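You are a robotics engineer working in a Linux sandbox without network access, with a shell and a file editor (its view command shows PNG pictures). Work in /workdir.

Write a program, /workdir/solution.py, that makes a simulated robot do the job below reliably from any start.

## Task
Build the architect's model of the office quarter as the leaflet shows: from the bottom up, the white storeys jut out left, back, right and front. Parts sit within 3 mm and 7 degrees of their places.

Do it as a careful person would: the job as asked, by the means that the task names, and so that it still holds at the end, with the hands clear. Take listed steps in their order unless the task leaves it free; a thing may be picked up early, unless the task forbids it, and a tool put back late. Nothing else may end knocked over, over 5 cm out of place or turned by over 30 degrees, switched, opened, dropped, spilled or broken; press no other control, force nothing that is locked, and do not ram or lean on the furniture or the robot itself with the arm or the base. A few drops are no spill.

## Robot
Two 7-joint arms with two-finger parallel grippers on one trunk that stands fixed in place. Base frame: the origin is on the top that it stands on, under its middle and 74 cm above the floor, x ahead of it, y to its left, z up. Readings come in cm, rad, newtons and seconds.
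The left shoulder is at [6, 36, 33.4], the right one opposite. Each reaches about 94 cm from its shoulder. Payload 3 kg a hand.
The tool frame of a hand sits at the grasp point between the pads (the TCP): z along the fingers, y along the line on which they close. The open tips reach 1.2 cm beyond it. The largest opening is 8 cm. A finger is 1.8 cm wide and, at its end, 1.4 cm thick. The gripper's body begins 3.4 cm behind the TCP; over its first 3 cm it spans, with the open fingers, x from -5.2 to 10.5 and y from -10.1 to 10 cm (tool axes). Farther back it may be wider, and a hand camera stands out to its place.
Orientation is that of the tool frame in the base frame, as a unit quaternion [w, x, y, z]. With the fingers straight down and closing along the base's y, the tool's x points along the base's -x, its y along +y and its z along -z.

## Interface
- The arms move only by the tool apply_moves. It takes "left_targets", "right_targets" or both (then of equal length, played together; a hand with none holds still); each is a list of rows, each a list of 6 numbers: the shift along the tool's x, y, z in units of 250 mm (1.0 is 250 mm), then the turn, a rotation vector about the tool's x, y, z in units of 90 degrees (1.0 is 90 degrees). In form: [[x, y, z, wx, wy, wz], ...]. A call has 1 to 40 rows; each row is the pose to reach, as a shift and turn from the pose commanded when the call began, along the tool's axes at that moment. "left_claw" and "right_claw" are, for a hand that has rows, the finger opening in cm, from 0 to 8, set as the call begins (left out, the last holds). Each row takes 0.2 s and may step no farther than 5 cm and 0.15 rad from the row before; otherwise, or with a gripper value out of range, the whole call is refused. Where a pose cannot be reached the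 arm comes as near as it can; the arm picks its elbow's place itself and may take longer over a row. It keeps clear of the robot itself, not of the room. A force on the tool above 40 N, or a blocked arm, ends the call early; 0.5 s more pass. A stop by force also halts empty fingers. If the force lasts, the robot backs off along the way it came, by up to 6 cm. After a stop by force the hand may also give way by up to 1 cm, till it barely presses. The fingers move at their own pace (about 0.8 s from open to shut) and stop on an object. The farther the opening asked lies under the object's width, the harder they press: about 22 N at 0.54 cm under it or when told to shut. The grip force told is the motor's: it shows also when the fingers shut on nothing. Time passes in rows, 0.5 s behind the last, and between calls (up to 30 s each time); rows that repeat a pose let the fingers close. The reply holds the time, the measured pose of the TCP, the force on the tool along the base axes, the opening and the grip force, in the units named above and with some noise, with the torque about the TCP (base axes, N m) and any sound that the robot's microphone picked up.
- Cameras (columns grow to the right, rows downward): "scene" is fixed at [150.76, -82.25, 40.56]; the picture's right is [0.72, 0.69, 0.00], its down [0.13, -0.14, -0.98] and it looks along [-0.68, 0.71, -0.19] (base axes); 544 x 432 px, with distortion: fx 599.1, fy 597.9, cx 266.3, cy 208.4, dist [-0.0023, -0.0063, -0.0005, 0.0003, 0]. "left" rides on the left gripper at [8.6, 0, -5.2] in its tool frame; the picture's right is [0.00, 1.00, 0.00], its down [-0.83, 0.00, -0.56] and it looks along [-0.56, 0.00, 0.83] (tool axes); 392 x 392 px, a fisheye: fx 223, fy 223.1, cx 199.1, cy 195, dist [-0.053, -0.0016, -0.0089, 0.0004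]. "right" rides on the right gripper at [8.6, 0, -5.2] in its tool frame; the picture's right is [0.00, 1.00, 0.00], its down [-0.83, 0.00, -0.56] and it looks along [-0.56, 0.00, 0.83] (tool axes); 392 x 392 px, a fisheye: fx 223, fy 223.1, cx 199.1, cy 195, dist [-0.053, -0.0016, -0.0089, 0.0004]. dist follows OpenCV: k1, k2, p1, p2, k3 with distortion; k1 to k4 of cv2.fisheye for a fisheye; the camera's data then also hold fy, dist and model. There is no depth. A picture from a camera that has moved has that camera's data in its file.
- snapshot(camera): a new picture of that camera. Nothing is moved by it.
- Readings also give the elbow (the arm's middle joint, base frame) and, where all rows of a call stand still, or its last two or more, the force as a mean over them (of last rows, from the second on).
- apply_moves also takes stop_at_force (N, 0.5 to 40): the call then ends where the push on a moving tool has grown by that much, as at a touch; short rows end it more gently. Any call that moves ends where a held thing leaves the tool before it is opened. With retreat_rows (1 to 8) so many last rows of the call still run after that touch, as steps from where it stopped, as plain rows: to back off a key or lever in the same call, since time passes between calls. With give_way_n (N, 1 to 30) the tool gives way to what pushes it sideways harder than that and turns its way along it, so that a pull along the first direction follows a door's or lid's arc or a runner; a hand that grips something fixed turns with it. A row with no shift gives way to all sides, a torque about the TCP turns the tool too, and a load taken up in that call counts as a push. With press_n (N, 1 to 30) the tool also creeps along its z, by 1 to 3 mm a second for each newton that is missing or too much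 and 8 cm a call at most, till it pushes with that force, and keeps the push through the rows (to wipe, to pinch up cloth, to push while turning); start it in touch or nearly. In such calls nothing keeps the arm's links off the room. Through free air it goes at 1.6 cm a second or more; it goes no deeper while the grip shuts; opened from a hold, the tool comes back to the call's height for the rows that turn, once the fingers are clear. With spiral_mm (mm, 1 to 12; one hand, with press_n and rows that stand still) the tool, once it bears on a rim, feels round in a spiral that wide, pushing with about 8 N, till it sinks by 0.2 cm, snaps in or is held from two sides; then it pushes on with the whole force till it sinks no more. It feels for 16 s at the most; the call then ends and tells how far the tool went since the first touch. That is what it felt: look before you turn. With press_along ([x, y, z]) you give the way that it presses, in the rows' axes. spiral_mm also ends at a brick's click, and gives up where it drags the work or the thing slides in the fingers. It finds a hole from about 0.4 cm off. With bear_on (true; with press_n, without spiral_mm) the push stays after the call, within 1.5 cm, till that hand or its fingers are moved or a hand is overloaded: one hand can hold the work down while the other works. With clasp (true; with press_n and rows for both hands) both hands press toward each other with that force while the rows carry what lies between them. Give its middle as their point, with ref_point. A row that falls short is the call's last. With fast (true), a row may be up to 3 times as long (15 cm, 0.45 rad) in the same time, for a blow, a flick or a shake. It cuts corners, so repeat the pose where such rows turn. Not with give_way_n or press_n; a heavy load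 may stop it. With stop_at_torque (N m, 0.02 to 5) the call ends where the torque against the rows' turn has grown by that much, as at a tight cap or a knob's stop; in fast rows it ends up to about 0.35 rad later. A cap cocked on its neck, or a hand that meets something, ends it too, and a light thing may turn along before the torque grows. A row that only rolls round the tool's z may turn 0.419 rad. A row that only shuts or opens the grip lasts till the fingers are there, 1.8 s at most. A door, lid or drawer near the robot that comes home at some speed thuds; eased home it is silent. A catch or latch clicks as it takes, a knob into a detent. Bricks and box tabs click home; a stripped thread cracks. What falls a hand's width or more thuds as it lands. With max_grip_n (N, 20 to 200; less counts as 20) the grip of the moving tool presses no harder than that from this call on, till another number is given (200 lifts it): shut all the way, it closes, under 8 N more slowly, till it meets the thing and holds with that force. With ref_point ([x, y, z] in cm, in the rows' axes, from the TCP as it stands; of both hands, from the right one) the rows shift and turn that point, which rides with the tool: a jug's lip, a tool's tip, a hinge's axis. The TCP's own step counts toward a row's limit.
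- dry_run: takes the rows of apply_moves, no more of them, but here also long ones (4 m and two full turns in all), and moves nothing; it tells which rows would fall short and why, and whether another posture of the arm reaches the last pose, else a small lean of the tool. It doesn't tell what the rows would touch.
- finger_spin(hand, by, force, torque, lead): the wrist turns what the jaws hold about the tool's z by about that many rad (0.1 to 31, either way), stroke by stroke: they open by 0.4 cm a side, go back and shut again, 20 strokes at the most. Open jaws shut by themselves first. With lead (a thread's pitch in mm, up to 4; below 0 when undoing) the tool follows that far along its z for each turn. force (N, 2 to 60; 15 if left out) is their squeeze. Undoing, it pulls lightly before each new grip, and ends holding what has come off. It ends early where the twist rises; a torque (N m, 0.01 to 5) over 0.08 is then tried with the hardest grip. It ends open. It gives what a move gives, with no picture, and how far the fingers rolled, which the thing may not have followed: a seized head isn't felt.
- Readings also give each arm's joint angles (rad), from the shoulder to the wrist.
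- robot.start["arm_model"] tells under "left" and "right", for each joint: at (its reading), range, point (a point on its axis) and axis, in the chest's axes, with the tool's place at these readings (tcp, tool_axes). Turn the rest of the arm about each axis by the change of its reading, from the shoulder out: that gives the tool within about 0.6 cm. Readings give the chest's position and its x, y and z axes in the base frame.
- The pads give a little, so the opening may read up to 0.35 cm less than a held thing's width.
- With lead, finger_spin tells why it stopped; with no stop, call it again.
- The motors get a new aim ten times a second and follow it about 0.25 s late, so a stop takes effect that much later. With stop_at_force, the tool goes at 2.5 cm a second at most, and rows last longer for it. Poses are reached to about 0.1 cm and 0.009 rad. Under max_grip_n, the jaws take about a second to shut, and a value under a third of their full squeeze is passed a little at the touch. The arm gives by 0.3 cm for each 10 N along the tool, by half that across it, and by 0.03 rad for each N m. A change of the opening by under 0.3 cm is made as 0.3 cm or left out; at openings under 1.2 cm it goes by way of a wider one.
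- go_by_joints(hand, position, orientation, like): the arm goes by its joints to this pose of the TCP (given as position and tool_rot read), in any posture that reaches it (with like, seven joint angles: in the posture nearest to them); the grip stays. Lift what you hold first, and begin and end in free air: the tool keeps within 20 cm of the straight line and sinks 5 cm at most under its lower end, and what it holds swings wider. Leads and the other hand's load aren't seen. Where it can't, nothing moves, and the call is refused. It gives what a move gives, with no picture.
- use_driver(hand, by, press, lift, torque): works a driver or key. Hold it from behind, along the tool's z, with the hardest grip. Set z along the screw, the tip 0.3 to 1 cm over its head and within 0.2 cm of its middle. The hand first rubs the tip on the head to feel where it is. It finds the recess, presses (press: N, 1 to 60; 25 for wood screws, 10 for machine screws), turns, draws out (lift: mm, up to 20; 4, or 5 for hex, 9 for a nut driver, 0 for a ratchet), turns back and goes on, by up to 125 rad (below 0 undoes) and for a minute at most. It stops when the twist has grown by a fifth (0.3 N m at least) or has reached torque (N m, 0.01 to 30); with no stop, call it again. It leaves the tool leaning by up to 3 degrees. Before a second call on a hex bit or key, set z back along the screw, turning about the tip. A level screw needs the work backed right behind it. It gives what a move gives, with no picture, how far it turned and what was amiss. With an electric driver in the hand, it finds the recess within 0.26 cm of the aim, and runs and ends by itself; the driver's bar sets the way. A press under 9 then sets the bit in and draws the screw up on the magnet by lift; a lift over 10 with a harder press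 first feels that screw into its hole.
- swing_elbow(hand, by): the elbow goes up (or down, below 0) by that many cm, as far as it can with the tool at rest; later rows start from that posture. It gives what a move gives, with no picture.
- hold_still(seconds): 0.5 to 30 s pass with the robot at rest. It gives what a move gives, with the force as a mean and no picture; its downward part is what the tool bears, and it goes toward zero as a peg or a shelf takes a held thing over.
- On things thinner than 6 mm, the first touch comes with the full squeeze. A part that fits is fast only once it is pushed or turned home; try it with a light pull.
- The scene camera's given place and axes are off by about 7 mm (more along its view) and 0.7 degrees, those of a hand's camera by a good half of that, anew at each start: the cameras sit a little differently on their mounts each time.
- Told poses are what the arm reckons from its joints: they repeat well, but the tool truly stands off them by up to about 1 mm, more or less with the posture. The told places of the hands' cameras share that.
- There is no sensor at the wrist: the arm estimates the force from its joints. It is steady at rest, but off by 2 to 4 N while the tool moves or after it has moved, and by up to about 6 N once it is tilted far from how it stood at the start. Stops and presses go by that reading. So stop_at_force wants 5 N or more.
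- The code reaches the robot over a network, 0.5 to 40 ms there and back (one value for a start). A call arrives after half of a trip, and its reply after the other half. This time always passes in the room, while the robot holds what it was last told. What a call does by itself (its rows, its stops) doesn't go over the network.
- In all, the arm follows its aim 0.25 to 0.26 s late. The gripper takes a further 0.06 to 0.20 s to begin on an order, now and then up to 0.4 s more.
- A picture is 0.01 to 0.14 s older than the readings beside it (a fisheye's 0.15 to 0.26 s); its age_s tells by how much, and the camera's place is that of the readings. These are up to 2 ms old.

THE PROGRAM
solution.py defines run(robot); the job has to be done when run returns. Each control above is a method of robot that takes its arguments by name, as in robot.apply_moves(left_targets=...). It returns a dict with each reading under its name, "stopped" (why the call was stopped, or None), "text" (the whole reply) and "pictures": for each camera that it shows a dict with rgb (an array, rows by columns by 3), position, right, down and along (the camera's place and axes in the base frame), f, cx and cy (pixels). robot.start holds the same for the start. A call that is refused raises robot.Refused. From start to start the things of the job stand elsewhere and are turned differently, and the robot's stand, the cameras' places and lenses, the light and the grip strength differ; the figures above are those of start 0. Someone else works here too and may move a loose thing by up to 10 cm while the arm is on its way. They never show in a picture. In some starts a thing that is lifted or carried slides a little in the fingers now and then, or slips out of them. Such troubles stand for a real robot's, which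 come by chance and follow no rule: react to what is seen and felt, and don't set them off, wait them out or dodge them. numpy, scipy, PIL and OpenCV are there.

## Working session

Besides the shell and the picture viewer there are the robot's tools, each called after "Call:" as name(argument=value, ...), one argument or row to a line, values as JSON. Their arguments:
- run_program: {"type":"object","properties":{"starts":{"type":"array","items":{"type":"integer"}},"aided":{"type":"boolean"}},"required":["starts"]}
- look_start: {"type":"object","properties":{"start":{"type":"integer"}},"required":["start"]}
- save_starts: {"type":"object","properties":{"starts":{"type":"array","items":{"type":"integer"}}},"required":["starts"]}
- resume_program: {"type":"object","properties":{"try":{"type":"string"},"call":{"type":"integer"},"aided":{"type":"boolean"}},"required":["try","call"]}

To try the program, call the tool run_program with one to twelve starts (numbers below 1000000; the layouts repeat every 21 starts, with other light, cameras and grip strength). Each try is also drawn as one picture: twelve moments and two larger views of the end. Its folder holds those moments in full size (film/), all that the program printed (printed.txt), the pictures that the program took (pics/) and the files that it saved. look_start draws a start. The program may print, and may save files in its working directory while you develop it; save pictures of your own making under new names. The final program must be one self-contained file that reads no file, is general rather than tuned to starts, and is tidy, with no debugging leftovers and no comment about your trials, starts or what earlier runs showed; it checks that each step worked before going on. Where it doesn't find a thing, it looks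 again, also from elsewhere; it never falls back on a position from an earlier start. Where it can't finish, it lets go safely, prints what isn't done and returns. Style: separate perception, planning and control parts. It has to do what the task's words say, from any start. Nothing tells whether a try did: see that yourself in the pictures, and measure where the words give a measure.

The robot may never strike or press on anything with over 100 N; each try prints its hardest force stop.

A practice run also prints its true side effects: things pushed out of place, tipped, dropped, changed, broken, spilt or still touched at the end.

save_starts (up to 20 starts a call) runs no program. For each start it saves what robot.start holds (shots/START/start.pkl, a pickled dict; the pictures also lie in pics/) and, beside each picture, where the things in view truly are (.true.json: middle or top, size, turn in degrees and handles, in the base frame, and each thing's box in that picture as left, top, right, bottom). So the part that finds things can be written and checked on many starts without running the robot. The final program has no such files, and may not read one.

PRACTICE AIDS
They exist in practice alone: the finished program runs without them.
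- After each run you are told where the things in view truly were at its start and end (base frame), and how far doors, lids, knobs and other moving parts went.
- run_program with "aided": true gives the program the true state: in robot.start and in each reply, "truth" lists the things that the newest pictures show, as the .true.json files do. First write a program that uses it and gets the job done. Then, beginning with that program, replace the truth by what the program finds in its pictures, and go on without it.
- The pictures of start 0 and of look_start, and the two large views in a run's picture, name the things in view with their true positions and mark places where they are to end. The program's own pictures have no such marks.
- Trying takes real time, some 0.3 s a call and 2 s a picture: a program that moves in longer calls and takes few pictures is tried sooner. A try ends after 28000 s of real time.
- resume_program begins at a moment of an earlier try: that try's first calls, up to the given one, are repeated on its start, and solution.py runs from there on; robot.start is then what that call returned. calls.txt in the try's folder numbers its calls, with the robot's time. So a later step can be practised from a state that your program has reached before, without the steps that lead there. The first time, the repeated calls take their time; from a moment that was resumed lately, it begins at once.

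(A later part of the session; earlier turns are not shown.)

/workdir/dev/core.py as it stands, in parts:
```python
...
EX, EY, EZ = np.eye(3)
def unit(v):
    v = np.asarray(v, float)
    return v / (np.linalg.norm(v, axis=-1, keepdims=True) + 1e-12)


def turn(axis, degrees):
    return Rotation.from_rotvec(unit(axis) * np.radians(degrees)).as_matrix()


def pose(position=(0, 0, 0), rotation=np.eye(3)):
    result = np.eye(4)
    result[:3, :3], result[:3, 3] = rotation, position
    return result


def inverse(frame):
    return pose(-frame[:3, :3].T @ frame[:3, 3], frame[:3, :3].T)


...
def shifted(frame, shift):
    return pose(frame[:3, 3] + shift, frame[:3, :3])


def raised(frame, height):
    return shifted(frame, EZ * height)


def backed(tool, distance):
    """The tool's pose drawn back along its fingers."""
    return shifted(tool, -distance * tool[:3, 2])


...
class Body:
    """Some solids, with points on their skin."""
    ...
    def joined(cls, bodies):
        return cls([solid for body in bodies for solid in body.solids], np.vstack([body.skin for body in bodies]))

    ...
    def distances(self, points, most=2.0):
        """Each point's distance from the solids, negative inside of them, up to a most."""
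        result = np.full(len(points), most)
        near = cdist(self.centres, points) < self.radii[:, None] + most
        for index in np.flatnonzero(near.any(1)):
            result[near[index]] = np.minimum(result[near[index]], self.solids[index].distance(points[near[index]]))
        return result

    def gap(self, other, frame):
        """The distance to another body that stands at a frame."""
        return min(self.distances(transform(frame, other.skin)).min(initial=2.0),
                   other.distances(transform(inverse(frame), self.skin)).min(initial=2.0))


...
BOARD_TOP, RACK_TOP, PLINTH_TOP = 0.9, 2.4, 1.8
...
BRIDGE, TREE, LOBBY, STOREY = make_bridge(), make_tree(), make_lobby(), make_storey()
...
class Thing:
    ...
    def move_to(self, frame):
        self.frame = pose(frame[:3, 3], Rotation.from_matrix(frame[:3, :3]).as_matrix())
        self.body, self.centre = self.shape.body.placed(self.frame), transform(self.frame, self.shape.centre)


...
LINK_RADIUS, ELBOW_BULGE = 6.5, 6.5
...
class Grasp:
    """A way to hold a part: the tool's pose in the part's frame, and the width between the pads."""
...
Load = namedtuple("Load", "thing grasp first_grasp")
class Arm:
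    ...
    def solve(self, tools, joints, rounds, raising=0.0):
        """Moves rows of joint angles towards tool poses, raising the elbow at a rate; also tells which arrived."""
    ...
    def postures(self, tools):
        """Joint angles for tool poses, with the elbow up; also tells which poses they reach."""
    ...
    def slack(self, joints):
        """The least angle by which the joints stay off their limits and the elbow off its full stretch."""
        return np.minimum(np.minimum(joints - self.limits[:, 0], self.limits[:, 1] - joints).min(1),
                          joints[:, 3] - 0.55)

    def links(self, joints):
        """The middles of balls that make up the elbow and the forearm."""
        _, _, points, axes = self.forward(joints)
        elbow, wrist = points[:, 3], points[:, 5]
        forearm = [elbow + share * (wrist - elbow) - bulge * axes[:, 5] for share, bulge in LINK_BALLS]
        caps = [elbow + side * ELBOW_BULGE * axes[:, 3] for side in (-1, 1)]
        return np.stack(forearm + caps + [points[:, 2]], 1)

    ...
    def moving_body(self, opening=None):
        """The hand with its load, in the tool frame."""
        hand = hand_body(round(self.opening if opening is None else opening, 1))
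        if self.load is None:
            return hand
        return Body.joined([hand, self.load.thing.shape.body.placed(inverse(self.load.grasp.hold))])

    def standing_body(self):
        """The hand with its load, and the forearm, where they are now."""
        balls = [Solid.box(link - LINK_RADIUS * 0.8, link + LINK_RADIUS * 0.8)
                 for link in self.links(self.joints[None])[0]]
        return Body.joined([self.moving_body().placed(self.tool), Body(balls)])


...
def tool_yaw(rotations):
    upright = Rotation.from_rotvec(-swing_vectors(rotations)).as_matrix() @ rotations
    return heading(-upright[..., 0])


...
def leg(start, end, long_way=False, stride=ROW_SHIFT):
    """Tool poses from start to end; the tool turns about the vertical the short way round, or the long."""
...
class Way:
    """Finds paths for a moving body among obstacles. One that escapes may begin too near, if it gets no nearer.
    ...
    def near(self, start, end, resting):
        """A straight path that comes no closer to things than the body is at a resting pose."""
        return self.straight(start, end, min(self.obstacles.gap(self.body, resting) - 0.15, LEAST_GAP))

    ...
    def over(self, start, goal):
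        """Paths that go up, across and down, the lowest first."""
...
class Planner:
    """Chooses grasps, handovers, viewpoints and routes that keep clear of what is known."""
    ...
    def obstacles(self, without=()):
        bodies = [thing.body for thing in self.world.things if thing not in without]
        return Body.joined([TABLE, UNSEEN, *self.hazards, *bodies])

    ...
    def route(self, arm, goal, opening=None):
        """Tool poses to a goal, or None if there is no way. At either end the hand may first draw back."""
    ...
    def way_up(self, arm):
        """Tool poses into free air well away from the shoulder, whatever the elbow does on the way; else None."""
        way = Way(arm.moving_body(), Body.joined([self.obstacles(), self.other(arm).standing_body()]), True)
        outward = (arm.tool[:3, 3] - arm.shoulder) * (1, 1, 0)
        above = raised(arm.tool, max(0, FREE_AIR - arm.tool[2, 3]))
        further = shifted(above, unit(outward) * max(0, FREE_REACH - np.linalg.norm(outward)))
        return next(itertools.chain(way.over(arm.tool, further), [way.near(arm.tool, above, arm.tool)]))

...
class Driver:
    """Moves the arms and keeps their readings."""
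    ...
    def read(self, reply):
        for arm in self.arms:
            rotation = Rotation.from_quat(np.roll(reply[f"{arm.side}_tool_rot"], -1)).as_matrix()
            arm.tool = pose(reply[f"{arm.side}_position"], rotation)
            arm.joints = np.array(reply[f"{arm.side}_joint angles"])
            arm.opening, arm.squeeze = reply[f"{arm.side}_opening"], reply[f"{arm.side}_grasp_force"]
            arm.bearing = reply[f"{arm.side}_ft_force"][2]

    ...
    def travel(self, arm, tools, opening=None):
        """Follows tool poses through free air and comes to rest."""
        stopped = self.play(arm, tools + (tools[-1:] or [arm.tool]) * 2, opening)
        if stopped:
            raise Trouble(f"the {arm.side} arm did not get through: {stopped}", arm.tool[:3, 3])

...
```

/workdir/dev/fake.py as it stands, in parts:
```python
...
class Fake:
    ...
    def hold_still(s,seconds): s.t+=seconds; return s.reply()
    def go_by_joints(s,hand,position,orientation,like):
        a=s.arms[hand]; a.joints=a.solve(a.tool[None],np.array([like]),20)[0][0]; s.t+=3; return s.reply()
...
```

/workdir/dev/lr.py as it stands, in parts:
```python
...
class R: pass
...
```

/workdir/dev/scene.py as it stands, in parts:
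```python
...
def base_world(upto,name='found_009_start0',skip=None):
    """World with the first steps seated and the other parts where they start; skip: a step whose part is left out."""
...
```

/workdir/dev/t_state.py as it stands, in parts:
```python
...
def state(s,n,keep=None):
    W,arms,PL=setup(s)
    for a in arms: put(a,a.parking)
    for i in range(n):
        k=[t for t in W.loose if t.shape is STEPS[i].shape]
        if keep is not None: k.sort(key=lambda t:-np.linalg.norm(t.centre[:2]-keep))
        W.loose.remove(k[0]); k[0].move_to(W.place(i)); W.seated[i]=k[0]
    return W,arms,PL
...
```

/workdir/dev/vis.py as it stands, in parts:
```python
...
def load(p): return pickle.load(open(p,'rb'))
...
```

```bash
cd /workdir
cd runs/031_start1076; uniq -c printed.txt | head -14; wc -l calls.txt; awk '{print $4}' calls.txt | uniq -c | head -0; grep -n "go_by_joints" calls.txt | head -30; ls pics | tail -12; ls film
```

```text
      1 tree 3: the tree slipped out of the fingers.
      1 tree 3: the tree 3 cannot be seated as it is held.
      4 While recovering: the right hand has no clear way back.
      1 tree 3: the right hand has no clear way back.
      4 While recovering: the right hand has no clear way back.
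      1 tree 3: the right hand has no clear way back.
      4 While recovering: the right hand has no clear way back.
      1 tree 3: no hand gets at the tree, so it is slid aside.
      1 tree 3: the right hand has no clear way back.
      4 While recovering: the right hand has no clear way back.
      1 tree 3: the right hand has no clear way back.
      4 While recovering: the right hand has no clear way back.
      1 tree 3: the right hand has no clear way back.
      4 While recovering: the right hand has no clear way back.
1616 calls.txt
71:71 182.2 s go_by_joints
80:80 208.3 s go_by_joints
89:89 229.2 s go_by_joints
98:98 258.4 s go_by_joints
298:298 647.3 s go_by_joints
337:337 732.5 s go_by_joints
339:339 741.1 s go_by_joints
341:341 749.5 s go_by_joints
343:343 757.6 s go_by_joints
345:345 766.0 s go_by_joints
347:347 774.4 s go_by_joints
349:349 782.8 s go_by_joints
351:351 791.4 s go_by_joints
353:353 801.3 s go_by_joints
355:355 809.5 s go_by_joints
357:357 817.7 s go_by_joints
359:359 825.7 s go_by_joints
361:361 834.2 s go_by_joints
363:363 843.5 s go_by_joints
365:365 851.6 s go_by_joints
367:367 859.7 s go_by_joints
369:369 867.7 s go_by_joints
371:371 875.9 s go_by_joints
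373:373 887.1 s go_by_joints
375:375 895.3 s go_by_joints
377:377 903.5 s go_by_joints
379:379 911.9 s go_by_joints
381:381 920.0 s go_by_joints
383:383 929.7 s go_by_joints
385:385 937.6 s go_by_joints
355_right.json
355_right.png
357_right.json
357_right.png
360_right.json
360_right.png
366_right.json
366_right.png
368_left.json
368_left.png
371_left.json
371_left.png
00_0s.png
01_93s.png
02_338s.png
03_652s.png
04_1115s.png
05_1535s.png
06_2348s.png
07_3208s.png
08_3947s.png
09_4619s.png
10_5693s.png
11_6370s.png
```

View /workdir/runs/031_start1076/film.png

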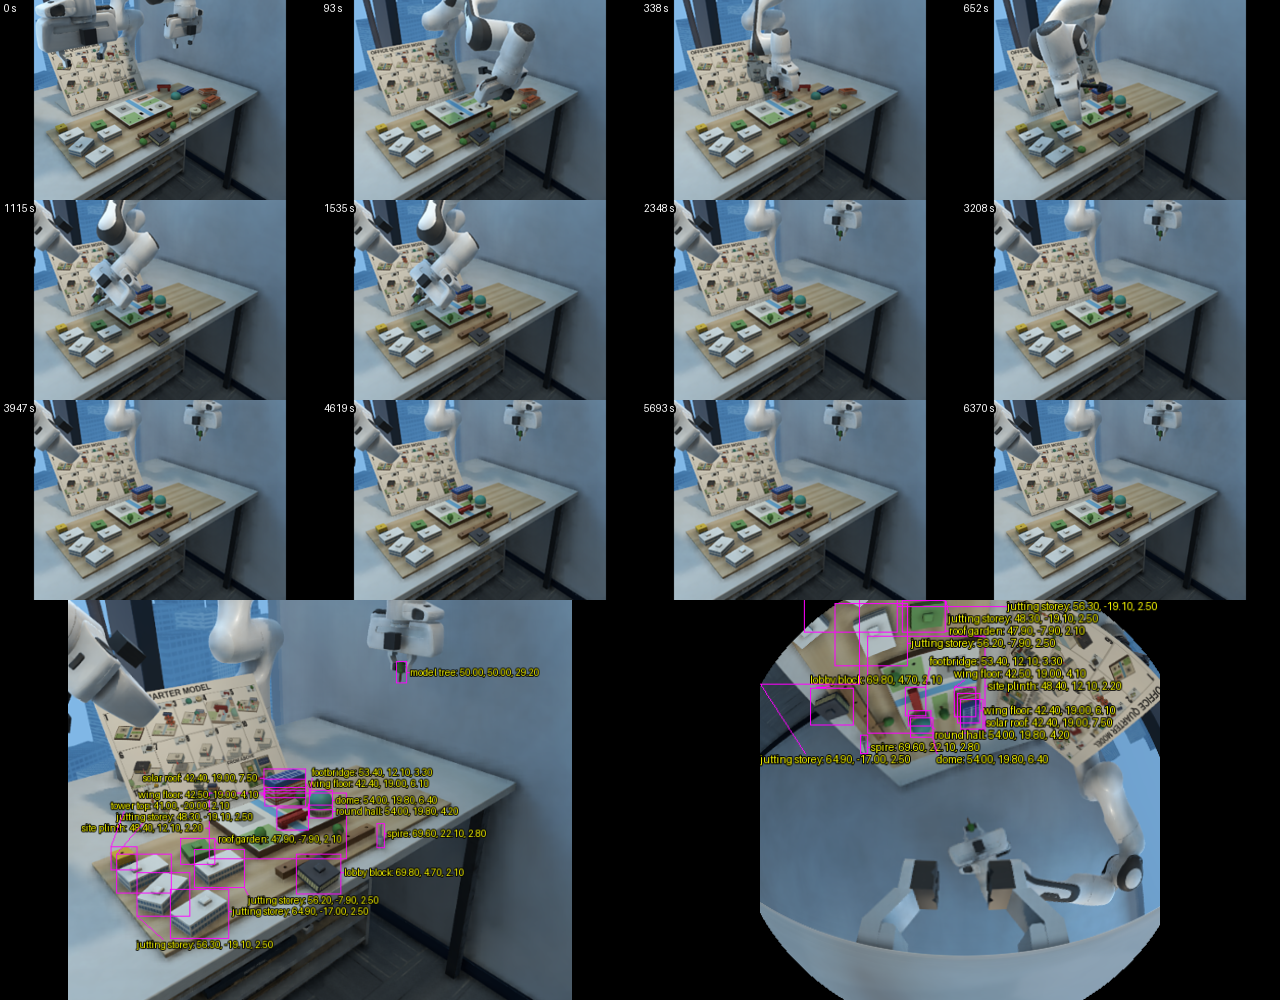

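```bash
cd /workdir; sed -n 318,346p runs/031_start1076/calls.txt; sed -n 276,304p src/6_job.py; sed -n 560,813p src/4_planning.py | grep -n "def " 
cat > solution.py <<'E'
import pickle
import numpy as np
def run(robot):
    s = robot.start
    print({k: v for k, v in s.items() if k not in ('pictures', 'text', 'arm_model', 'truth')})
    print('arm_model' in s)
    pickle.dump({k: v for k, v in s.items()}, open('state.pkl', 'wb'))
    r = robot.hold_still(seconds=0.5)
    print(r['text'])
E
```

```text
318 697.1 s apply_moves
319 697.1 s snapshot
320 698.5 s apply_moves
321 700.6 s apply_moves
322 701.7 s apply_moves
323 703.8 s apply_moves
324 709.2 s apply_moves
325 709.2 s snapshot
326 713.3 s apply_moves
327 713.3 s snapshot
328 714.4 s apply_moves
329 717.1 s apply_moves
330 717.1 s snapshot
331 718.3 s apply_moves
332 720.6 s apply_moves
333 721.7 s apply_moves
334 722.8 s apply_moves
335 724.9 s apply_moves
336 729.7 s apply_moves
337 732.5 s go_by_joints
338 738.3 s apply_moves
339 741.1 s go_by_joints
340 746.8 s apply_moves
341 749.5 s go_by_joints
342 754.8 s apply_moves
343 757.6 s go_by_joints
344 763.2 s apply_moves
345 766.0 s go_by_joints
346 771.6 s apply_moves
        self.driver.travel(arm, leg(arm.commanded, raised(arm.commanded, 3.5), stride=1.2))

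    def measure_load(self, arm, view, height_known=False):
        """Refits how the load sits in the fingers."""
        as_taken = arm.tool @ inverse(arm.load.first_grasp.hold)
        result = measure_held(arm.load.thing.shape, arm.load_frame, view, self.world.solids(), as_taken, height_known)
        arm.hold_at(result.frame if result.score > DOUBTFUL / 2 else arm.load_frame)

    def hand_over(self, give, take):
        giver, taker, thing = give.arm, take.arm, give.arm.load.thing
        self.go(giver, give.frame @ giver.load.grasp.hold)
        self.measure_load(giver, self.driver.picture(giver))
        giver.hold_at(thing.frame @ inverse(give.frame) @ take.frame)
        giver.load = giver.load._replace(first_grasp=giver.load.grasp)
        self.go(taker, backed(thing.frame @ take.grasp.hold, STAND_OFF), take.opening, alone=False)
        taker.load = self.take(thing, take, self.check_offered)
        self.driver.release(giver, give.opening)
        self.withdraw(giver)

    def leave_loose(self, arm, opening):
        thing = arm.load.thing
        thing.move_to(arm.load_frame)
        thing.moves += 1
        self.driver.relieve(arm)
        self.driver.release(arm, opening)
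        self.world.loose.append(thing)
        self.withdraw(arm)

    def put_down(self, stance):
7:    def stances(self, site, budget, target=None, firm=True):
18:    def meeting(self, thing, give, take):
35:    def meeting_frames(self, give, other_hold):
48:    def direct_plans(self, thing, picks, target, seats):
53:    def handover_plans(self, thing, picks, drops, budget):
66:    def plan_seating(self, index, things, ignored=(), held=None):
85:    def plan_set_down(self, thing, held=None, shunned=(), least=LEAST_GAP):
97:    def plan_straightening(self, index):
111:    def covering(self, thing):
115:    def on_seat(self, index):
121:    def uppermost(self, things):
128:    def neighbours(self, things):
133:    def crowd_round(self, index, things):
143:    def detours(self, index, free, covers, desperate):
155:    def plan_rescue(self, thing):
168:    def plan_step(self, index):
180:    def taking_cost(self, thing, frame):
185:    def slides(self, thing, obstacles):
189:        def overhang(shift):
199:    def plan_drag(self, thing):
206:        def clear(tool, shift):
225:    def hindrances(self, make_plan, steps):
227:        def cost(removed):
240:    def shutting_in(self, thing):
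244:    def hemming_in(self, index):
246:        def stance():
```

Call:
resume_program(
  try="031_start1076",
  call=335,
)

```text
start 1076: the program ran to its end; ended at 726 s after 1 calls; force stops 0; side effects: model tree0 is still touched; picture: runs/032_start1076/film.png
truly, at the start (base frame, cm): site plinth middle [48.4, 12.1, 2.2], turned 89.0 degrees; lobby block middle [69.8, 4.7, 2.1], turned 94.0 degrees; jutting storey middle [64.9, -17.0, 2.5], turned -81.0 degrees; jutting storey middle [56.3, -19.1, 2.5], turned 118.0 degrees; jutting storey middle [56.2, -7.9, 2.5], turned 89.0 degrees; jutting storey middle [48.3, -19.1, 2.5], turned 92.0 degrees; roof garden middle [47.9, -7.9, 2.1], turned 81.0 degrees; tower top middle [41.0, -20.0, 2.1], turned -90.0 degrees; spire middle [69.6, 22.1, 2.8], turned -43.0 degrees; wing floor middle [65.2, 42.4, 2.3], turned 92.0 degrees; wing floor middle [57.5, 50.1, 2.1], turned 78.0 degrees; solar roof middle [48.7, 42.6, 1.7], turned 94.0 degrees; round hall middle [67.2, 28.2, 2.4], turned -103.0 degrees; dome middle [50.3, 33.7, 2.4], turned 9.0 degrees; footbridge middle [40.3, 35.0, 2.6], turned 50.0 degrees; model tree middle [67.4, -1.9, 2.0], turned 102.0 degrees
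truly, at the end (base frame, cm): site plinth middle [48.4, 12.1, 2.2], turned 89.0 degrees; lobby block middle [69.8, 4.7, 2.1], turned 94.0 degrees; jutting storey middle [64.9, -17.0, 2.5], turned -81.0 degrees; jutting storey middle [56.3, -19.1, 2.5], turned 118.0 degrees; jutting storey middle [56.2, -7.9, 2.5], turned 89.0 degrees; jutting storey middle [48.3, -19.1, 2.5], turned 92.0 degrees; roof garden middle [47.9, -7.9, 2.1], turned 81.0 degrees; tower top middle [41.0, -20.0, 2.1], turned -90.0 degrees; spire middle [69.6, 22.1, 2.8], turned -43.0 degrees; wing floor middle [42.5, 19.0, 4.1], turned 89.0 degrees; wing floor middle [42.4, 19.0, 6.1], turned -90.0 degrees; solar roof middle [42.4, 19.0, 7.5], turned -90.0 degrees; round hall middle [54.0, 19.8, 4.2], turned -45.0 degrees; dome middle [54.0, 19.8, 6.4], turned 0.0 degrees; footbridge middle [53.4, 12.1, 3.3], turned -91.0 degrees; model tree middle [53.2, -10.3, 15.5], turned -1.0 degrees
{'stopped': None, 'time_s': 724.9, 'left_position': [53.45, -9.33, 16.38], 'left_tool_rot': [0.151, 0.592, 0.692, -0.384], 'left_ft_force': [0.2, -0.1, 1.3], 'left_mean force': [0.23, -0.21, 1.3], 'left_moment': [0.24, 0.0, 0.2], 'left_opening': 2.2, 'left_grasp_force': 27.4, 'left_joint angles': [0.246, 0.552, 0.415, 1.915, 0.995, 0.745, -1.602], 'left_elbow': [27.5, 27.11, 56.42], 'right_position': [54.56, -16.98, 19.61], 'right_tool_rot': [0.151, -0.595, 0.692, 0.381], 'right_ft_force': [-0.1, 2.1, -0.6], 'right_mean force': [-0.18, 1.96, -0.45], 'right_moment': [0.02, 0.16, 0.11], 'right_opening': 2.26, 'right_grasp_force': 0.0, 'right_joint angles': [-0.89, 0.476, 1.08, 2.236, 0.538, 0.902, -1.637], 'right_elbow': [22.9, -45.39, 59.69], "right joints allow a turn about the tool's z of": [3.84, -2.967],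 'chest position': [0.01, 0.01, 33.39], 'chest axes': [[1.0, 0.0, 0.0], [0.0, 1.0, 0.0], [0.0, 0.0, 1.0]]}
True
time_s: 725.9
left_position: [53.45, -9.33, 16.38]
left_tool_rot: [0.151, 0.592, 0.692, -0.384]
left_ft_force: [0.3, -0.1, 1.4]
left_mean force: [0.2, -0.19, 1.3]
left_moment: [0.23, 0.01, 0.21]
left_opening: 2.2
left_grasp_force: 27.3
left_joint angles: [0.246, 0.552, 0.415, 1.915, 0.995, 0.745, -1.602]
left_elbow: [27.51, 27.21, 56.41]
right_position: [54.56, -16.97, 19.61]
right_tool_rot: [0.151, -0.595, 0.692, 0.381]
right_ft_force: [-0.1, 2.1, -0.6]
right_mean force: [-0.15, 2.05, -0.52]
right_moment: [0.02, 0.16, 0.11]
right_opening: 2.26
right_grasp_force: 0.1
right_joint angles: [-0.89, 0.476, 1.08, 2.236, 0.538, 0.902, -1.637]
right_elbow: [22.9, -45.39, 59.69]
chest position: [0.01, 0.01, 33.39]
chest axes: [[1.0, 0.0, 0.0], [0.0, 1.0, 0.0], [0.0, 0.0, 1.0]]
```

```bash
cd /workdir; cp dev/solution_v24.py solution.py; ls runs/032_start1076; cat dev/lr.py; cat dev/scene.py; sed -n 566,625p src/4_planning.py
```

```text
calls.txt
film
film.png
printed.txt
solution.py
state.pkl
from data import *
SH={s.name:s for s in KIT}
class R: pass
def arms_of(s=0):
    r=R(); r.start=pickle.load(open(f'/workdir/shots/{s}/start.pkl','rb')); return Driver(r).arms
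class Run:
    def __init__(s,d,cal=-1):
        s.d=d if d[0]=='/' else '/workdir/runs/'+d; s.P=[pickle.load(open(f,'rb')) for f in sorted(glob.glob(s.d+'/v*.pkl'))]
        s.cams={'left':Camera(),'right':Camera()}
        for p in s.P:
            s.cams[p['side']].correction=p['correction']; s.cams[p['side']].white=p['white']
            for k,(c,w) in p.get('cams',{}).items(): s.cams[k].correction,s.cams[k].white=c,w
    def view(s,n):
        p=s.P[n]; v=View(p['pic'],s.cams[p['side']],p['tool'],p['opening']); v.pic=p['pic']; v.truth=p['truth']; v.n=n; return v
    def world(s,n):
        w=s.P[n]['world']; W=World()
        W.board,W.leaflet,W.plinth=Thing(BOARD,w['board']),Thing(LEAFLET,w['leaflet']),Thing(PLINTH,w['plinth'])
        W.loose=[Thing(SH[a],f,sc) for a,f,sc in w['loose']]; W.seated={i:Thing(STEPS[i].shape,f) for i,f in w['seated'].items()}
        return W
    def planner(s,n):
        W=s.world(n); arms=arms_of()
        for a in arms:
            q=s.P[n]['arms'][a.side]; a.tool,a.joints,a.opening=q['tool'],q['joints'],q['opening']; a.camera=s.cams[a.side]
            if q["load"]: g=Grasp(SH[q["load"][0]],*q["load"][1:]); a.load=Load(Thing(SH[q["load"][0]],a.tool@inverse(q["load"][1])),g,g)
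        return W,arms,Planner(W,arms)
    def show(s,ns,k=2,box=None,cols=3,wn=None):
        ims=[]
        for n in ns:
            W=s.world(wn if wn is not None else min(n+1,len(s.P)-1)); it=[(t.shape,t.frame) for t in W.loose+list(W.seated.values())+[W.plinth]]
            for q in s.P[n]['arms'].values():
                if q['load']: it.append((SH[q['load'][0]],q['tool']@inverse(q['load'][1])))
            im=overlay(s.view(n),it,k,box); cv2.putText(im,str(n),(3,14),0,.5,(255,255,255)); ims.append(im)
        vis.sheet(ims,cols)
from lr import *
def base_world(upto,name='found_009_start0',skip=None):
    """World with the first steps seated and the other parts where they start; skip: a step whose part is left out."""
    f=pickle.load(open(f'/workdir/dev/{name}.pkl','rb'))
    W=World(); W.board,W.leaflet,W.plinth=Thing(BOARD,f['board']),Thing(LEAFLET,f['leaflet']),Thing(PLINTH,f['plinth'])
    W.loose=[Thing(SH[a],fr,sc) for a,fr,sc in f['loose']]; origin=None
    for i in range(upto+(skip is not None)):
        t=next((t for t in W.loose if t.shape is STEPS[i].shape),None)
        if t: W.loose.remove(t)
        if i<upto: W.seated[i]=Thing(STEPS[i].shape,W.place(i))
        else: origin=t
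    return W,origin
def parked_arms():
    arms=arms_of()
    for a in arms:
        a.tool=a.commanded=a.parking; a.joints=a.postures(a.tool[None])[0][0]
    return arms
if __name__=='__main__':
    W,o=base_world(2,skip=2)
    print('plinth',W.plinth.frame[:3,3],heading(W.plinth.frame[:3,0]),'board',W.board.frame[:3,3],'leaflet',W.leaflet.frame[:3,3],heading(W.leaflet.frame[:3,0]))
    for t in W.loose+[o]: print(t.shape.name,t.centre.round(1))
    W.loose.append(Thing(ROOF,pose((43.3,30.3,BOARD_TOP),turn(EZ,-10))))
    P=Planner(W,parked_arms()); t=time.time(); p=P.plan_step(2); print(p and (p.cost,p.thing.shape.name,p.seats),time.time()-t)
    W.seated.pop(1); p=P.plan_set_down(W.loose[-1]); print('without upper floor',p and p.cost)
    def stances(self, site, budget, target=None, firm=True):
        """The stances at a site within a budget, cheapest first; with a target, those that may suit that too."""
        result, sites = [], [site, target] if target else [site]
        for grasp in grasps(site.shape):
            spare = budget - grasp.cost
            if (grasp.firm or not firm) and sum(each.lean_costs(grasp).min() for each in sites) <= spare \
                    and grasp.fits and sum(each.open_costs(grasp).min() for each in sites) <= spare:
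                result += [self.doubted(site.stance(arm, grasp)) for arm in self.arms]
        result = [stance._replace(cost=stance.cost + stance.grasp.cost) for stance in result]
        return sorted((stance for stance in result if stance.cost < np.inf), key=lambda stance: stance.cost)

    def meeting(self, thing, give, take):
        """The cost and the two stances for passing a part between the arms, or None."""
        obstacles = self.obstacles([thing])
        for cost, symmetry, opening, release in pairings(give.grasp, take.grasp)[:2]:
            frames, costs = self.meeting_frames(give, symmetry @ take.grasp.hold)
            sides = [(give.arm, give.grasp.hold), (take.arm, symmetry @ take.grasp.hold)]
            for arm, hold in sides:
                tools = np.r_[frames @ hold, frames @ backed(hold, STAND_OFF)]
                costs += arm.strain(tools, obstacles).reshape(2, -1).max(0) / 2
            for index in np.argsort(costs)[:np.isfinite(costs).sum()]:
                tools = [frames[index] @ hold for _, hold in sides]
                if all(obstacles.gap(hand_body(4.0), tool) >= CRUISE_GAP + 0.4
                       and transform(tool, HAND_BACK.skin)[:, 2].min() > CRUISE_FLOOR for tool in tools):
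                    return cost + costs[index], (give._replace(frame=frames[index], opening=release),
                                                 take._replace(frame=frames[index] @ symmetry, opening=opening))
        return None

    def meeting_frames(self, give, other_hold):
        """Poses of a part in the air, with their costs, at which the two hands that hold it form a V."""
        ours, theirs = give.grasp.hold[:3, 2], other_hold[:3, 2]
        up, aside = -unit(ours + theirs), unit(theirs - ours) * give.arm.outward
        upright = np.array([np.cross(aside, up), aside, up])
        frames, costs = [], []
        for spot, height, yaw, lean in itertools.product(grid(self.world.board.centre * (1, 0, 0), (0, 12), 12),
                                                         (15, 21, 32), (-25, 0, 25), (0, 20)):
            rotation = turn(EZ, yaw) @ turn(EY, lean) @ upright
            frames.append(pose(spot + height * EZ - rotation @ give.grasp.hold[:3, 3], rotation))
            costs.append((height - 15) / 12 + 0.5 * (np.linalg.norm((spot - self.world.plinth.centre)[:2]) < 14))
        return np.array(frames), np.array(costs)

    def direct_plans(self, thing, picks, target, seats):
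        drops = [self.doubted(target.stance(pick.arm, pick.grasp)) for pick in picks]
        return [Plan(pick.cost + drop.cost, thing, pick, None, drop, seats)
                for pick, drop in zip(picks, drops) if drop.cost < np.inf]

    def handover_plans(self, thing, picks, drops, budget):
        pairs = [(pick.cost + drop.cost + HANDOVER_COST, pick, drop)
                 for pick in picks for drop in drops if pick.arm is not drop.arm]
        plans, best = [], np.inf
        for cost, pick, drop in sorted(pairs, key=lambda pair: pair[0]):
            if cost > min(budget, best - GOOD_MEETING):
                break
            if any(cost + pairing[0] + 0.5 < best for pairing in pairings(pick.grasp, drop.grasp)) \
                    and (meeting := self.meeting(thing, pick, drop)):
                plans.append(Plan(cost + meeting[0], thing, pick, meeting[1], drop, True))
                best = min(best, plans[-1].cost)
        return plans

    def plan_seating(self, index, things, ignored=(), held=None):
```

```bash
cd /workdir/dev; cat > t_stuck.py <<'E'
from scene import *
st=pickle.load(open('/workdir/runs/032_start1076/state.pkl','rb'))
def setup():
    r=R(); r.start=st; D=Driver(r); L,Rt=D.arms
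    W,o=base_world(8,skip=8)
    ch=pose((48.4,12.1,BOARD_TOP),turn(EZ,89))@inverse(W.plinth.frame)
    for t in W.things: t.move_to(ch@t.frame)
    g=Grasp(TREE,inverse(pose((53.2,-10.3,13.3)))@L.tool,2.4); L.load=Load(o,g,g)
    return W,L,Rt,Planner(W,D.arms)
if __name__=='__main__':
    W,L,Rt,P=setup()
    print('limits',Rt.limits.T.round(2)); print('tool',Rt.tool.round(2),'yaw',tool_yaw(Rt.tool[:3,:3]),'sag',Rt.sag,'posture',Rt.postures(Rt.tool[None])[0].round(2))
    print('parking yaw',tool_yaw(Rt.parking[:3,:3]),Rt.postures(Rt.parking[None])[0].round(2))
    body=Rt.moving_body(); ob=Body.joined([P.obstacles(),L.standing_body()])
    print('gap',ob.gap(body,Rt.tool),'things',P.obstacles().gap(body,Rt.tool))
    t=time.time(); r=P.route(Rt,Rt.parking); print('route',r and len(r),time.time()-t)
    for out,back,esc in ((0,0,False),(6,0,False),(12,12,False),(0,0,True)):
        way=Way(body,ob,esc); start,end=backed(Rt.tool,out),backed(Rt.parking,back)
        lv,ar=way.near(Rt.tool,start,Rt.tool),way.near(end,Rt.parking,Rt.parking)
        print(out,back,esc,lv is not None,ar is not None)
        if lv is None or ar is None: continue
        for tools in itertools.islice(way.over(start,end),8):
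            T=lv+tools+ar+[Rt.parking]; j=[Rt.joints[None]]; why=''
            for k,tool in enumerate(T):
                s,ok=Rt.solve(tool[None],j[-1],5)
                if not ok[0] or Rt.slack(s)[0]<0.03: why='row %d/%d ok %s joints %s'%(k,len(T),ok[0],s.round(2)); break
                j.append(s)
            g=ob.distances(Rt.links(np.vstack(j)).reshape(-1,3),LINK_RADIUS).reshape(len(j),-1)
            print('   top %.0f'%max(x[2,3] for x in T),why,'links',g[0].min().round(1),g.min().round(1),np.unravel_index(g.argmin(),g.shape))
    u=P.way_up(Rt); print('way up',u and u[-1][:3,3])
E
python t_stuck.py
```

```text
limits [[-2.86 -1.73 -2.86  0.1  -2.86 -0.58 -3.65]
 [ 2.86  1.73  2.86  3.04  2.86  3.12  2.08]]
tool [[ -0.25  -0.94  -0.24  54.56]
 [ -0.71   0.     0.71 -16.98]
 [ -0.66   0.35  -0.66  19.61]
 [  0.     0.     0.     1.  ]] yaw 81.37963814690995 sag 0.8594890055187953 posture [[-0.08  0.25  0.22  2.2   0.89  1.11 -1.86]]
parking yaw 89.99999999990999 [[-0.18 -0.27 -0.    2.44 -0.    0.97 -1.75]]
gap 2.0 things 2.0
route None 2.045935869216919
0 0 False True True
   top 30  links 6.5 5.3 (np.int64(10), np.int64(10))
   top 30 row 33/56 ok True joints [[-0.9  -0.17  0.83  2.37  0.47  1.07  2.05]] links 6.5 6.5 (np.int64(0), np.int64(0))
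   top 30  links 6.5 4.8 (np.int64(12), np.int64(10))
   top 30 row 36/58 ok True joints [[-1.03 -0.23  0.94  2.36  0.51  1.12  2.13]] links 6.5 6.5 (np.int64(0), np.int64(0))
   top 30  links 6.5 4.2 (np.int64(13), np.int64(10))
   top 30 row 37/59 ok True joints [[-1.17 -0.3   1.06  2.34  0.58  1.18  2.08]] links 6.5 6.5 (np.int64(0), np.int64(0))
   top 30  links 6.5 3.6 (np.int64(14), np.int64(10))
   top 30 row 39/60 ok True joints [[-1.33 -0.45  1.17  2.32  0.69  1.27  2.11]] links 6.5 6.4 (np.int64(39), np.int64(10))
6 0 False True True
   top 30  links 6.5 5.1 (np.int64(14), np.int64(10))
   top 30 row 38/60 ok True joints [[-1.03 -0.2   0.91  2.33  0.48  1.13  2.13]] links 6.5 6.5 (np.int64(0), np.int64(0))
   top 30  links 6.5 4.7 (np.int64(16), np.int64(10))
   top 30 row 40/62 ok True joints [[-1.14 -0.26  1.01  2.31  0.52  1.18  2.1 ]] links 6.5 6.5 (np.int64(0), np.int64(0))
   top 30  links 6.5 4.2 (np.int64(17), np.int64(10))
   top 30 row 42/63 ok True joints [[-1.29 -0.36  1.12  2.3   0.6   1.24  2.15]] links 6.5 6.5 (np.int64(0), np.int64(0))
   top 31  links 6.5 3.5 (np.int64(18), np.int64(10))
   top 31 row 43/65 ok True joints [[-1.42 -0.51  1.19  2.26  0.71  1.36  2.06]] links 6.5 4.7 (np.int64(43), np.int64(10))
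12 12 False True True
   top 42  links 6.5 1.9 (np.int64(15), np.int64(10))
   top 42 row 39/66 ok True joints [[-1.26 -0.38  1.    2.15  0.56  1.44  2.06]] links 6.5 6.5 (np.int64(0), np.int64(0))
   top 42  links 6.5 1.7 (np.int64(17), np.int64(10))
   top 42 row 42/68 ok True joints [[-1.36 -0.47  1.05  2.13  0.62  1.5   2.12]] links 6.5 5.8 (np.int64(42), np.int64(10))
   top 42  links 6.5 1.6 (np.int64(19), np.int64(10))
   top 42 row 43/69 ok True joints [[-1.44 -0.54  1.09  2.1   0.67  1.56  2.08]] links 6.5 4.6 (np.int64(42), np.int64(10))
   top 42  links 6.5 1.7 (np.int64(20), np.int64(10))
   top 42 row 45/70 ok True joints [[-1.52 -0.64  1.1   2.08  0.73  1.64  2.14]] links 6.5 5.1 (np.int64(41), np.int64(10))
0 0 True True True
   top 30  links 6.5 5.3 (np.int64(10), np.int64(10))
   top 30 row 33/56 ok True joints [[-0.9  -0.17  0.83  2.37  0.47  1.07  2.05]] links 6.5 6.5 (np.int64(0), np.int64(0))
   top 30  links 6.5 4.8 (np.int64(12), np.int64(10))
   top 30 row 36/58 ok True joints [[-1.03 -0.23  0.94  2.36  0.51  1.12  2.13]] links 6.5 6.5 (np.int64(0), np.int64(0))
   top 30  links 6.5 4.2 (np.int64(13), np.int64(10))
   top 30 row 37/59 ok True joints [[-1.17 -0.3   1.06  2.34  0.58  1.18  2.08]] links 6.5 6.5 (np.int64(0), np.int64(0))
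   top 30  links 6.5 3.6 (np.int64(14), np.int64(10))
   top 30 row 39/60 ok True joints [[-1.33 -0.45  1.17  2.32  0.69  1.27  2.11]] links 6.5 6.4 (np.int64(39), np.int64(10))
way up [ 54.56 -16.98  36.  ]
```

```bash
cd /workdir; cat dev/core.py > solution.py; cat >> solution.py <<'E'

def run(robot):
    import pickle
    np.set_printoptions(precision=2, suppress=True, linewidth=200)
    D = Driver(robot); L, R = D.arms
    def show(t): print(t, R.tool[:3, 3], R.joints, 'sag %.2f' % R.sag, 'like', R.postures(R.tool[None])[0][0])
    show('start')
    D.travel(R, leg(R.tool, raised(R.tool, 36 - R.tool[2, 3]))); show('up')
    for _ in range(2):
        q = np.roll(Rotation.from_matrix(R.tool[:3, :3]).as_quat(), 1)
        try:
            r = robot.go_by_joints(hand='right', position=R.tool[:3, 3].tolist(), orientation=q.tolist(), like=R.postures(R.tool[None])[0][0].tolist())
            D.read(r); print(r['text'][:300].replace('\n', ' | ')); show('joints')
        except robot.Refused as e: print('refused', e)
    pickle.dump({**robot.start, **r}, open('state.pkl', 'wb'))
    r = robot.swing_elbow(hand='right', by=15); D.read(r); print(r['text'][:200].replace('\n', ' | ')); show('swing')
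E
```

```text
(no output)
```

Call:
resume_program(
  try="031_start1076",
  call=335,
)

```text
start 1076: the program ran to its end; ended at 734 s after 4 calls; force stops 0; side effects: model tree0 is still touched; picture: runs/033_start1076/film.png
truly, at the start (base frame, cm): site plinth middle [48.4, 12.1, 2.2], turned 89.0 degrees; lobby block middle [69.8, 4.7, 2.1], turned 94.0 degrees; jutting storey middle [64.9, -17.0, 2.5], turned -81.0 degrees; jutting storey middle [56.3, -19.1, 2.5], turned 118.0 degrees; jutting storey middle [56.2, -7.9, 2.5], turned 89.0 degrees; jutting storey middle [48.3, -19.1, 2.5], turned 92.0 degrees; roof garden middle [47.9, -7.9, 2.1], turned 81.0 degrees; tower top middle [41.0, -20.0, 2.1], turned -90.0 degrees; spire middle [69.6, 22.1, 2.8], turned -43.0 degrees; wing floor middle [65.2, 42.4, 2.3], turned 92.0 degrees; wing floor middle [57.5, 50.1, 2.1], turned 78.0 degrees; solar roof middle [48.7, 42.6, 1.7], turned 94.0 degrees; round hall middle [67.2, 28.2, 2.4], turned -103.0 degrees; dome middle [50.3, 33.7, 2.4], turned 9.0 degrees; footbridge middle [40.3, 35.0, 2.6], turned 50.0 degrees; model tree middle [67.4, -1.9, 2.0], turned 102.0 degrees
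truly, at the end (base frame, cm): site plinth middle [48.4, 12.1, 2.2], turned 89.0 degrees; lobby block middle [69.8, 4.7, 2.1], turned 94.0 degrees; jutting storey middle [64.9, -17.0, 2.5], turned -81.0 degrees; jutting storey middle [56.3, -19.1, 2.5], turned 118.0 degrees; jutting storey middle [56.2, -7.9, 2.5], turned 89.0 degrees; jutting storey middle [48.3, -19.1, 2.5], turned 92.0 degrees; roof garden middle [47.9, -7.9, 2.1], turned 81.0 degrees; tower top middle [41.0, -20.0, 2.1], turned -90.0 degrees; spire middle [69.6, 22.1, 2.8], turned -43.0 degrees; wing floor middle [42.5, 19.0, 4.1], turned 89.0 degrees; wing floor middle [42.4, 19.0, 6.1], turned -90.0 degrees; solar roof middle [42.4, 19.0, 7.5], turned -90.0 degrees; round hall middle [54.0, 19.8, 4.2], turned -45.0 degrees; dome middle [54.0, 19.8, 6.4], turned 0.0 degrees; footbridge middle [53.4, 12.1, 3.3], turned -91.0 degrees; model tree middle [53.2, -10.3, 15.5], turned -1.0 degrees
start [ 54.56 -16.98  19.61] [-0.89  0.48  1.08  2.24  0.54  0.9  -1.64] sag 0.86 like [-0.08  0.25  0.22  2.2   0.89  1.11 -1.86]
up [ 54.55 -16.99  36.02] [-1.26  0.01  1.37  2.09  0.83  1.38 -1.62] sag 1.29 like [ 0.02  0.    0.09  2.09  0.83  1.39 -1.62]
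time_s: 730.0 | left_position: [53.45, -9.32, 16.38] | left_tool_rot: [0.151, 0.592, 0.692, -0.384] | left_ft_force: [0.3, -0.2, 1.2] | left_moment: [0.2, 0.01, 0.21] | left_opening: 2.2 | left_grasp_force: 27.9 | left_joint angles: [0.246, 0.552, 0.415, 1.915, 0.995, 0.745, -1.602] | left_elbow: [27.51, 27.21, 56.
joints [ 54.55 -16.99  36.02] [-1.26  0.01  1.37  2.09  0.83  1.38 -1.62] sag 1.29 like [ 0.02  0.    0.09  2.09  0.83  1.39 -1.62]
time_s: 732.8 | left_position: [53.45, -9.32, 16.38] | left_tool_rot: [0.151, 0.592, 0.692, -0.384] | left_ft_force: [0.2, -0.2, 1.3] | left_moment: [0.22, -0.01, 0.2] | left_opening: 2.2 | left_grasp_force: 27.6 | left_joint angles: [0.246, 0.552, 0.415, 1.915, 0.995, 0.745, -1.602] | left_elbow: [27.51, 27.21, 56
joints [ 54.55 -16.99  36.02] [-1.26  0.01  1.37  2.09  0.83  1.38 -1.62] sag 1.29 like [ 0.02  0.    0.09  2.09  0.83  1.39 -1.62]
time_s: 733.6 | left_position: [53.45, -9.32, 16.38] | left_tool_rot: [0.151, 0.592, 0.692, -0.384] | left_ft_force: [0.2, -0.3, 1.4] | left_moment: [0.24, 0.0, 0.2] | left_opening: 2.2 | left_grasp_force: 27.2 | l
swing [ 54.55 -16.99  36.02] [-1.26  0.01  1.37  2.09  0.83  1.38 -1.62] sag 1.29 like [ 0.02  0.    0.09  2.09  0.83  1.39 -1.62]
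```

```bash
cd /workdir; cp runs/033_start1076/state.pkl dev/stuck_up.pkl; cat dev/core.py > solution.py; cat >> solution.py <<'E'

def run(robot):
    np.set_printoptions(precision=2, suppress=True, linewidth=200)
    D = Driver(robot); L, R = D.arms
    def show(t): print(t, R.tool[:3, 3], R.joints, 'sag %.2f' % R.sag, 'like', R.postures(R.tool[None])[0][0])
    def joints(goal):
        q = np.roll(Rotation.from_matrix(goal[:3, :3]).as_quat(), 1)
        try:
            r = robot.go_by_joints(hand='right', position=goal[:3, 3].tolist(), orientation=q.tolist(), like=R.postures(goal[None])[0][0].tolist())
            D.read(r); R.commanded = R.tool; show('joints %s %s' % (r['time_s'], r['stopped']))
        except robot.Refused as e: print('refused', e)
    show('start')
    D.travel(R, leg(R.tool, raised(R.tool, 36 - R.tool[2, 3]))); show('up')
    out = unit((R.tool[:3, 3] - R.shoulder) * (1, 1, 0))
    here = R.tool
    D.travel(R, leg(R.tool, shifted(R.tool, 12 * out))); show('out')
    r = robot.swing_elbow(hand='right', by=15); D.read(r); show('swing %s' % r['time_s']); R.commanded = R.tool
    joints(R.tool)
    joints(R.parking)
E
```

```text
(no output)
```

Call:
resume_program(
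  try="031_start1076",
  call=335,
)

```text
start 1076: the program ran to its end; ended at 734 s after 5 calls; force stops 0; side effects: model tree0 is still touched; picture: runs/034_start1076/film.png
truly, at the start (base frame, cm): site plinth middle [48.4, 12.1, 2.2], turned 89.0 degrees; lobby block middle [69.8, 4.7, 2.1], turned 94.0 degrees; jutting storey middle [64.9, -17.0, 2.5], turned -81.0 degrees; jutting storey middle [56.3, -19.1, 2.5], turned 118.0 degrees; jutting storey middle [56.2, -7.9, 2.5], turned 89.0 degrees; jutting storey middle [48.3, -19.1, 2.5], turned 92.0 degrees; roof garden middle [47.9, -7.9, 2.1], turned 81.0 degrees; tower top middle [41.0, -20.0, 2.1], turned -90.0 degrees; spire middle [69.6, 22.1, 2.8], turned -43.0 degrees; wing floor middle [65.2, 42.4, 2.3], turned 92.0 degrees; wing floor middle [57.5, 50.1, 2.1], turned 78.0 degrees; solar roof middle [48.7, 42.6, 1.7], turned 94.0 degrees; round hall middle [67.2, 28.2, 2.4], turned -103.0 degrees; dome middle [50.3, 33.7, 2.4], turned 9.0 degrees; footbridge middle [40.3, 35.0, 2.6], turned 50.0 degrees; model tree middle [67.4, -1.9, 2.0], turned 102.0 degrees
truly, at the end (base frame, cm): site plinth middle [48.4, 12.1, 2.2], turned 89.0 degrees; lobby block middle [69.8, 4.7, 2.1], turned 94.0 degrees; jutting storey middle [64.9, -17.0, 2.5], turned -81.0 degrees; jutting storey middle [56.3, -19.1, 2.5], turned 118.0 degrees; jutting storey middle [56.2, -7.9, 2.5], turned 89.0 degrees; jutting storey middle [48.3, -19.1, 2.5], turned 92.0 degrees; roof garden middle [47.9, -7.9, 2.1], turned 81.0 degrees; tower top middle [41.0, -20.0, 2.1], turned -90.0 degrees; spire middle [69.6, 22.1, 2.8], turned -43.0 degrees; wing floor middle [42.5, 19.0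, 4.1], turned 89.0 degrees; wing floor middle [42.4, 19.0, 6.1], turned -90.0 degrees; solar roof middle [42.4, 19.0, 7.5], turned -90.0 degrees; round hall middle [54.0, 19.8, 4.2], turned -45.0 degrees; dome middle [54.0, 19.8, 6.4], turned 0.0 degrees; footbridge middle [53.4, 12.1, 3.3], turned -91.0 degrees; model tree middle [53.2, -10.3, 15.5], turned -1.0 degrees
start [ 54.56 -16.98  19.61] [-0.89  0.48  1.08  2.24  0.54  0.9  -1.64] sag 0.86 like [-0.08  0.25  0.22  2.2   0.89  1.11 -1.86]
up [ 54.55 -16.99  36.02] [-1.26  0.01  1.37  2.09  0.83  1.38 -1.62] sag 1.29 like [ 0.02  0.    0.09  2.09  0.83  1.39 -1.62]
out [ 65.66 -12.58  36.02] [-0.7   0.58  1.07  1.68  0.36  1.22 -1.26] sag 0.91 like [ 0.01  0.35  0.17  1.64  0.79  1.4  -1.49]
swing 730.7 [ 65.72 -12.63  36.08] [-0.23  0.38  0.45  1.65  0.7   1.35 -1.45] sag 0.28 like [ 0.01  0.35  0.17  1.64  0.78  1.4  -1.49]
joints 731.8 None [ 65.72 -12.62  36.11] [-0.02  0.35  0.2   1.64  0.78  1.4  -1.49] sag 0.03 like [ 0.01  0.35  0.17  1.64  0.78  1.4  -1.49]
joints 733.8 None [ 49.93 -44.    30.36] [-0.17 -0.27 -0.01  2.44  0.    0.96 -1.75] sag 0.01 like [-0.18 -0.27  0.    2.45  0.    0.97 -1.76]
```

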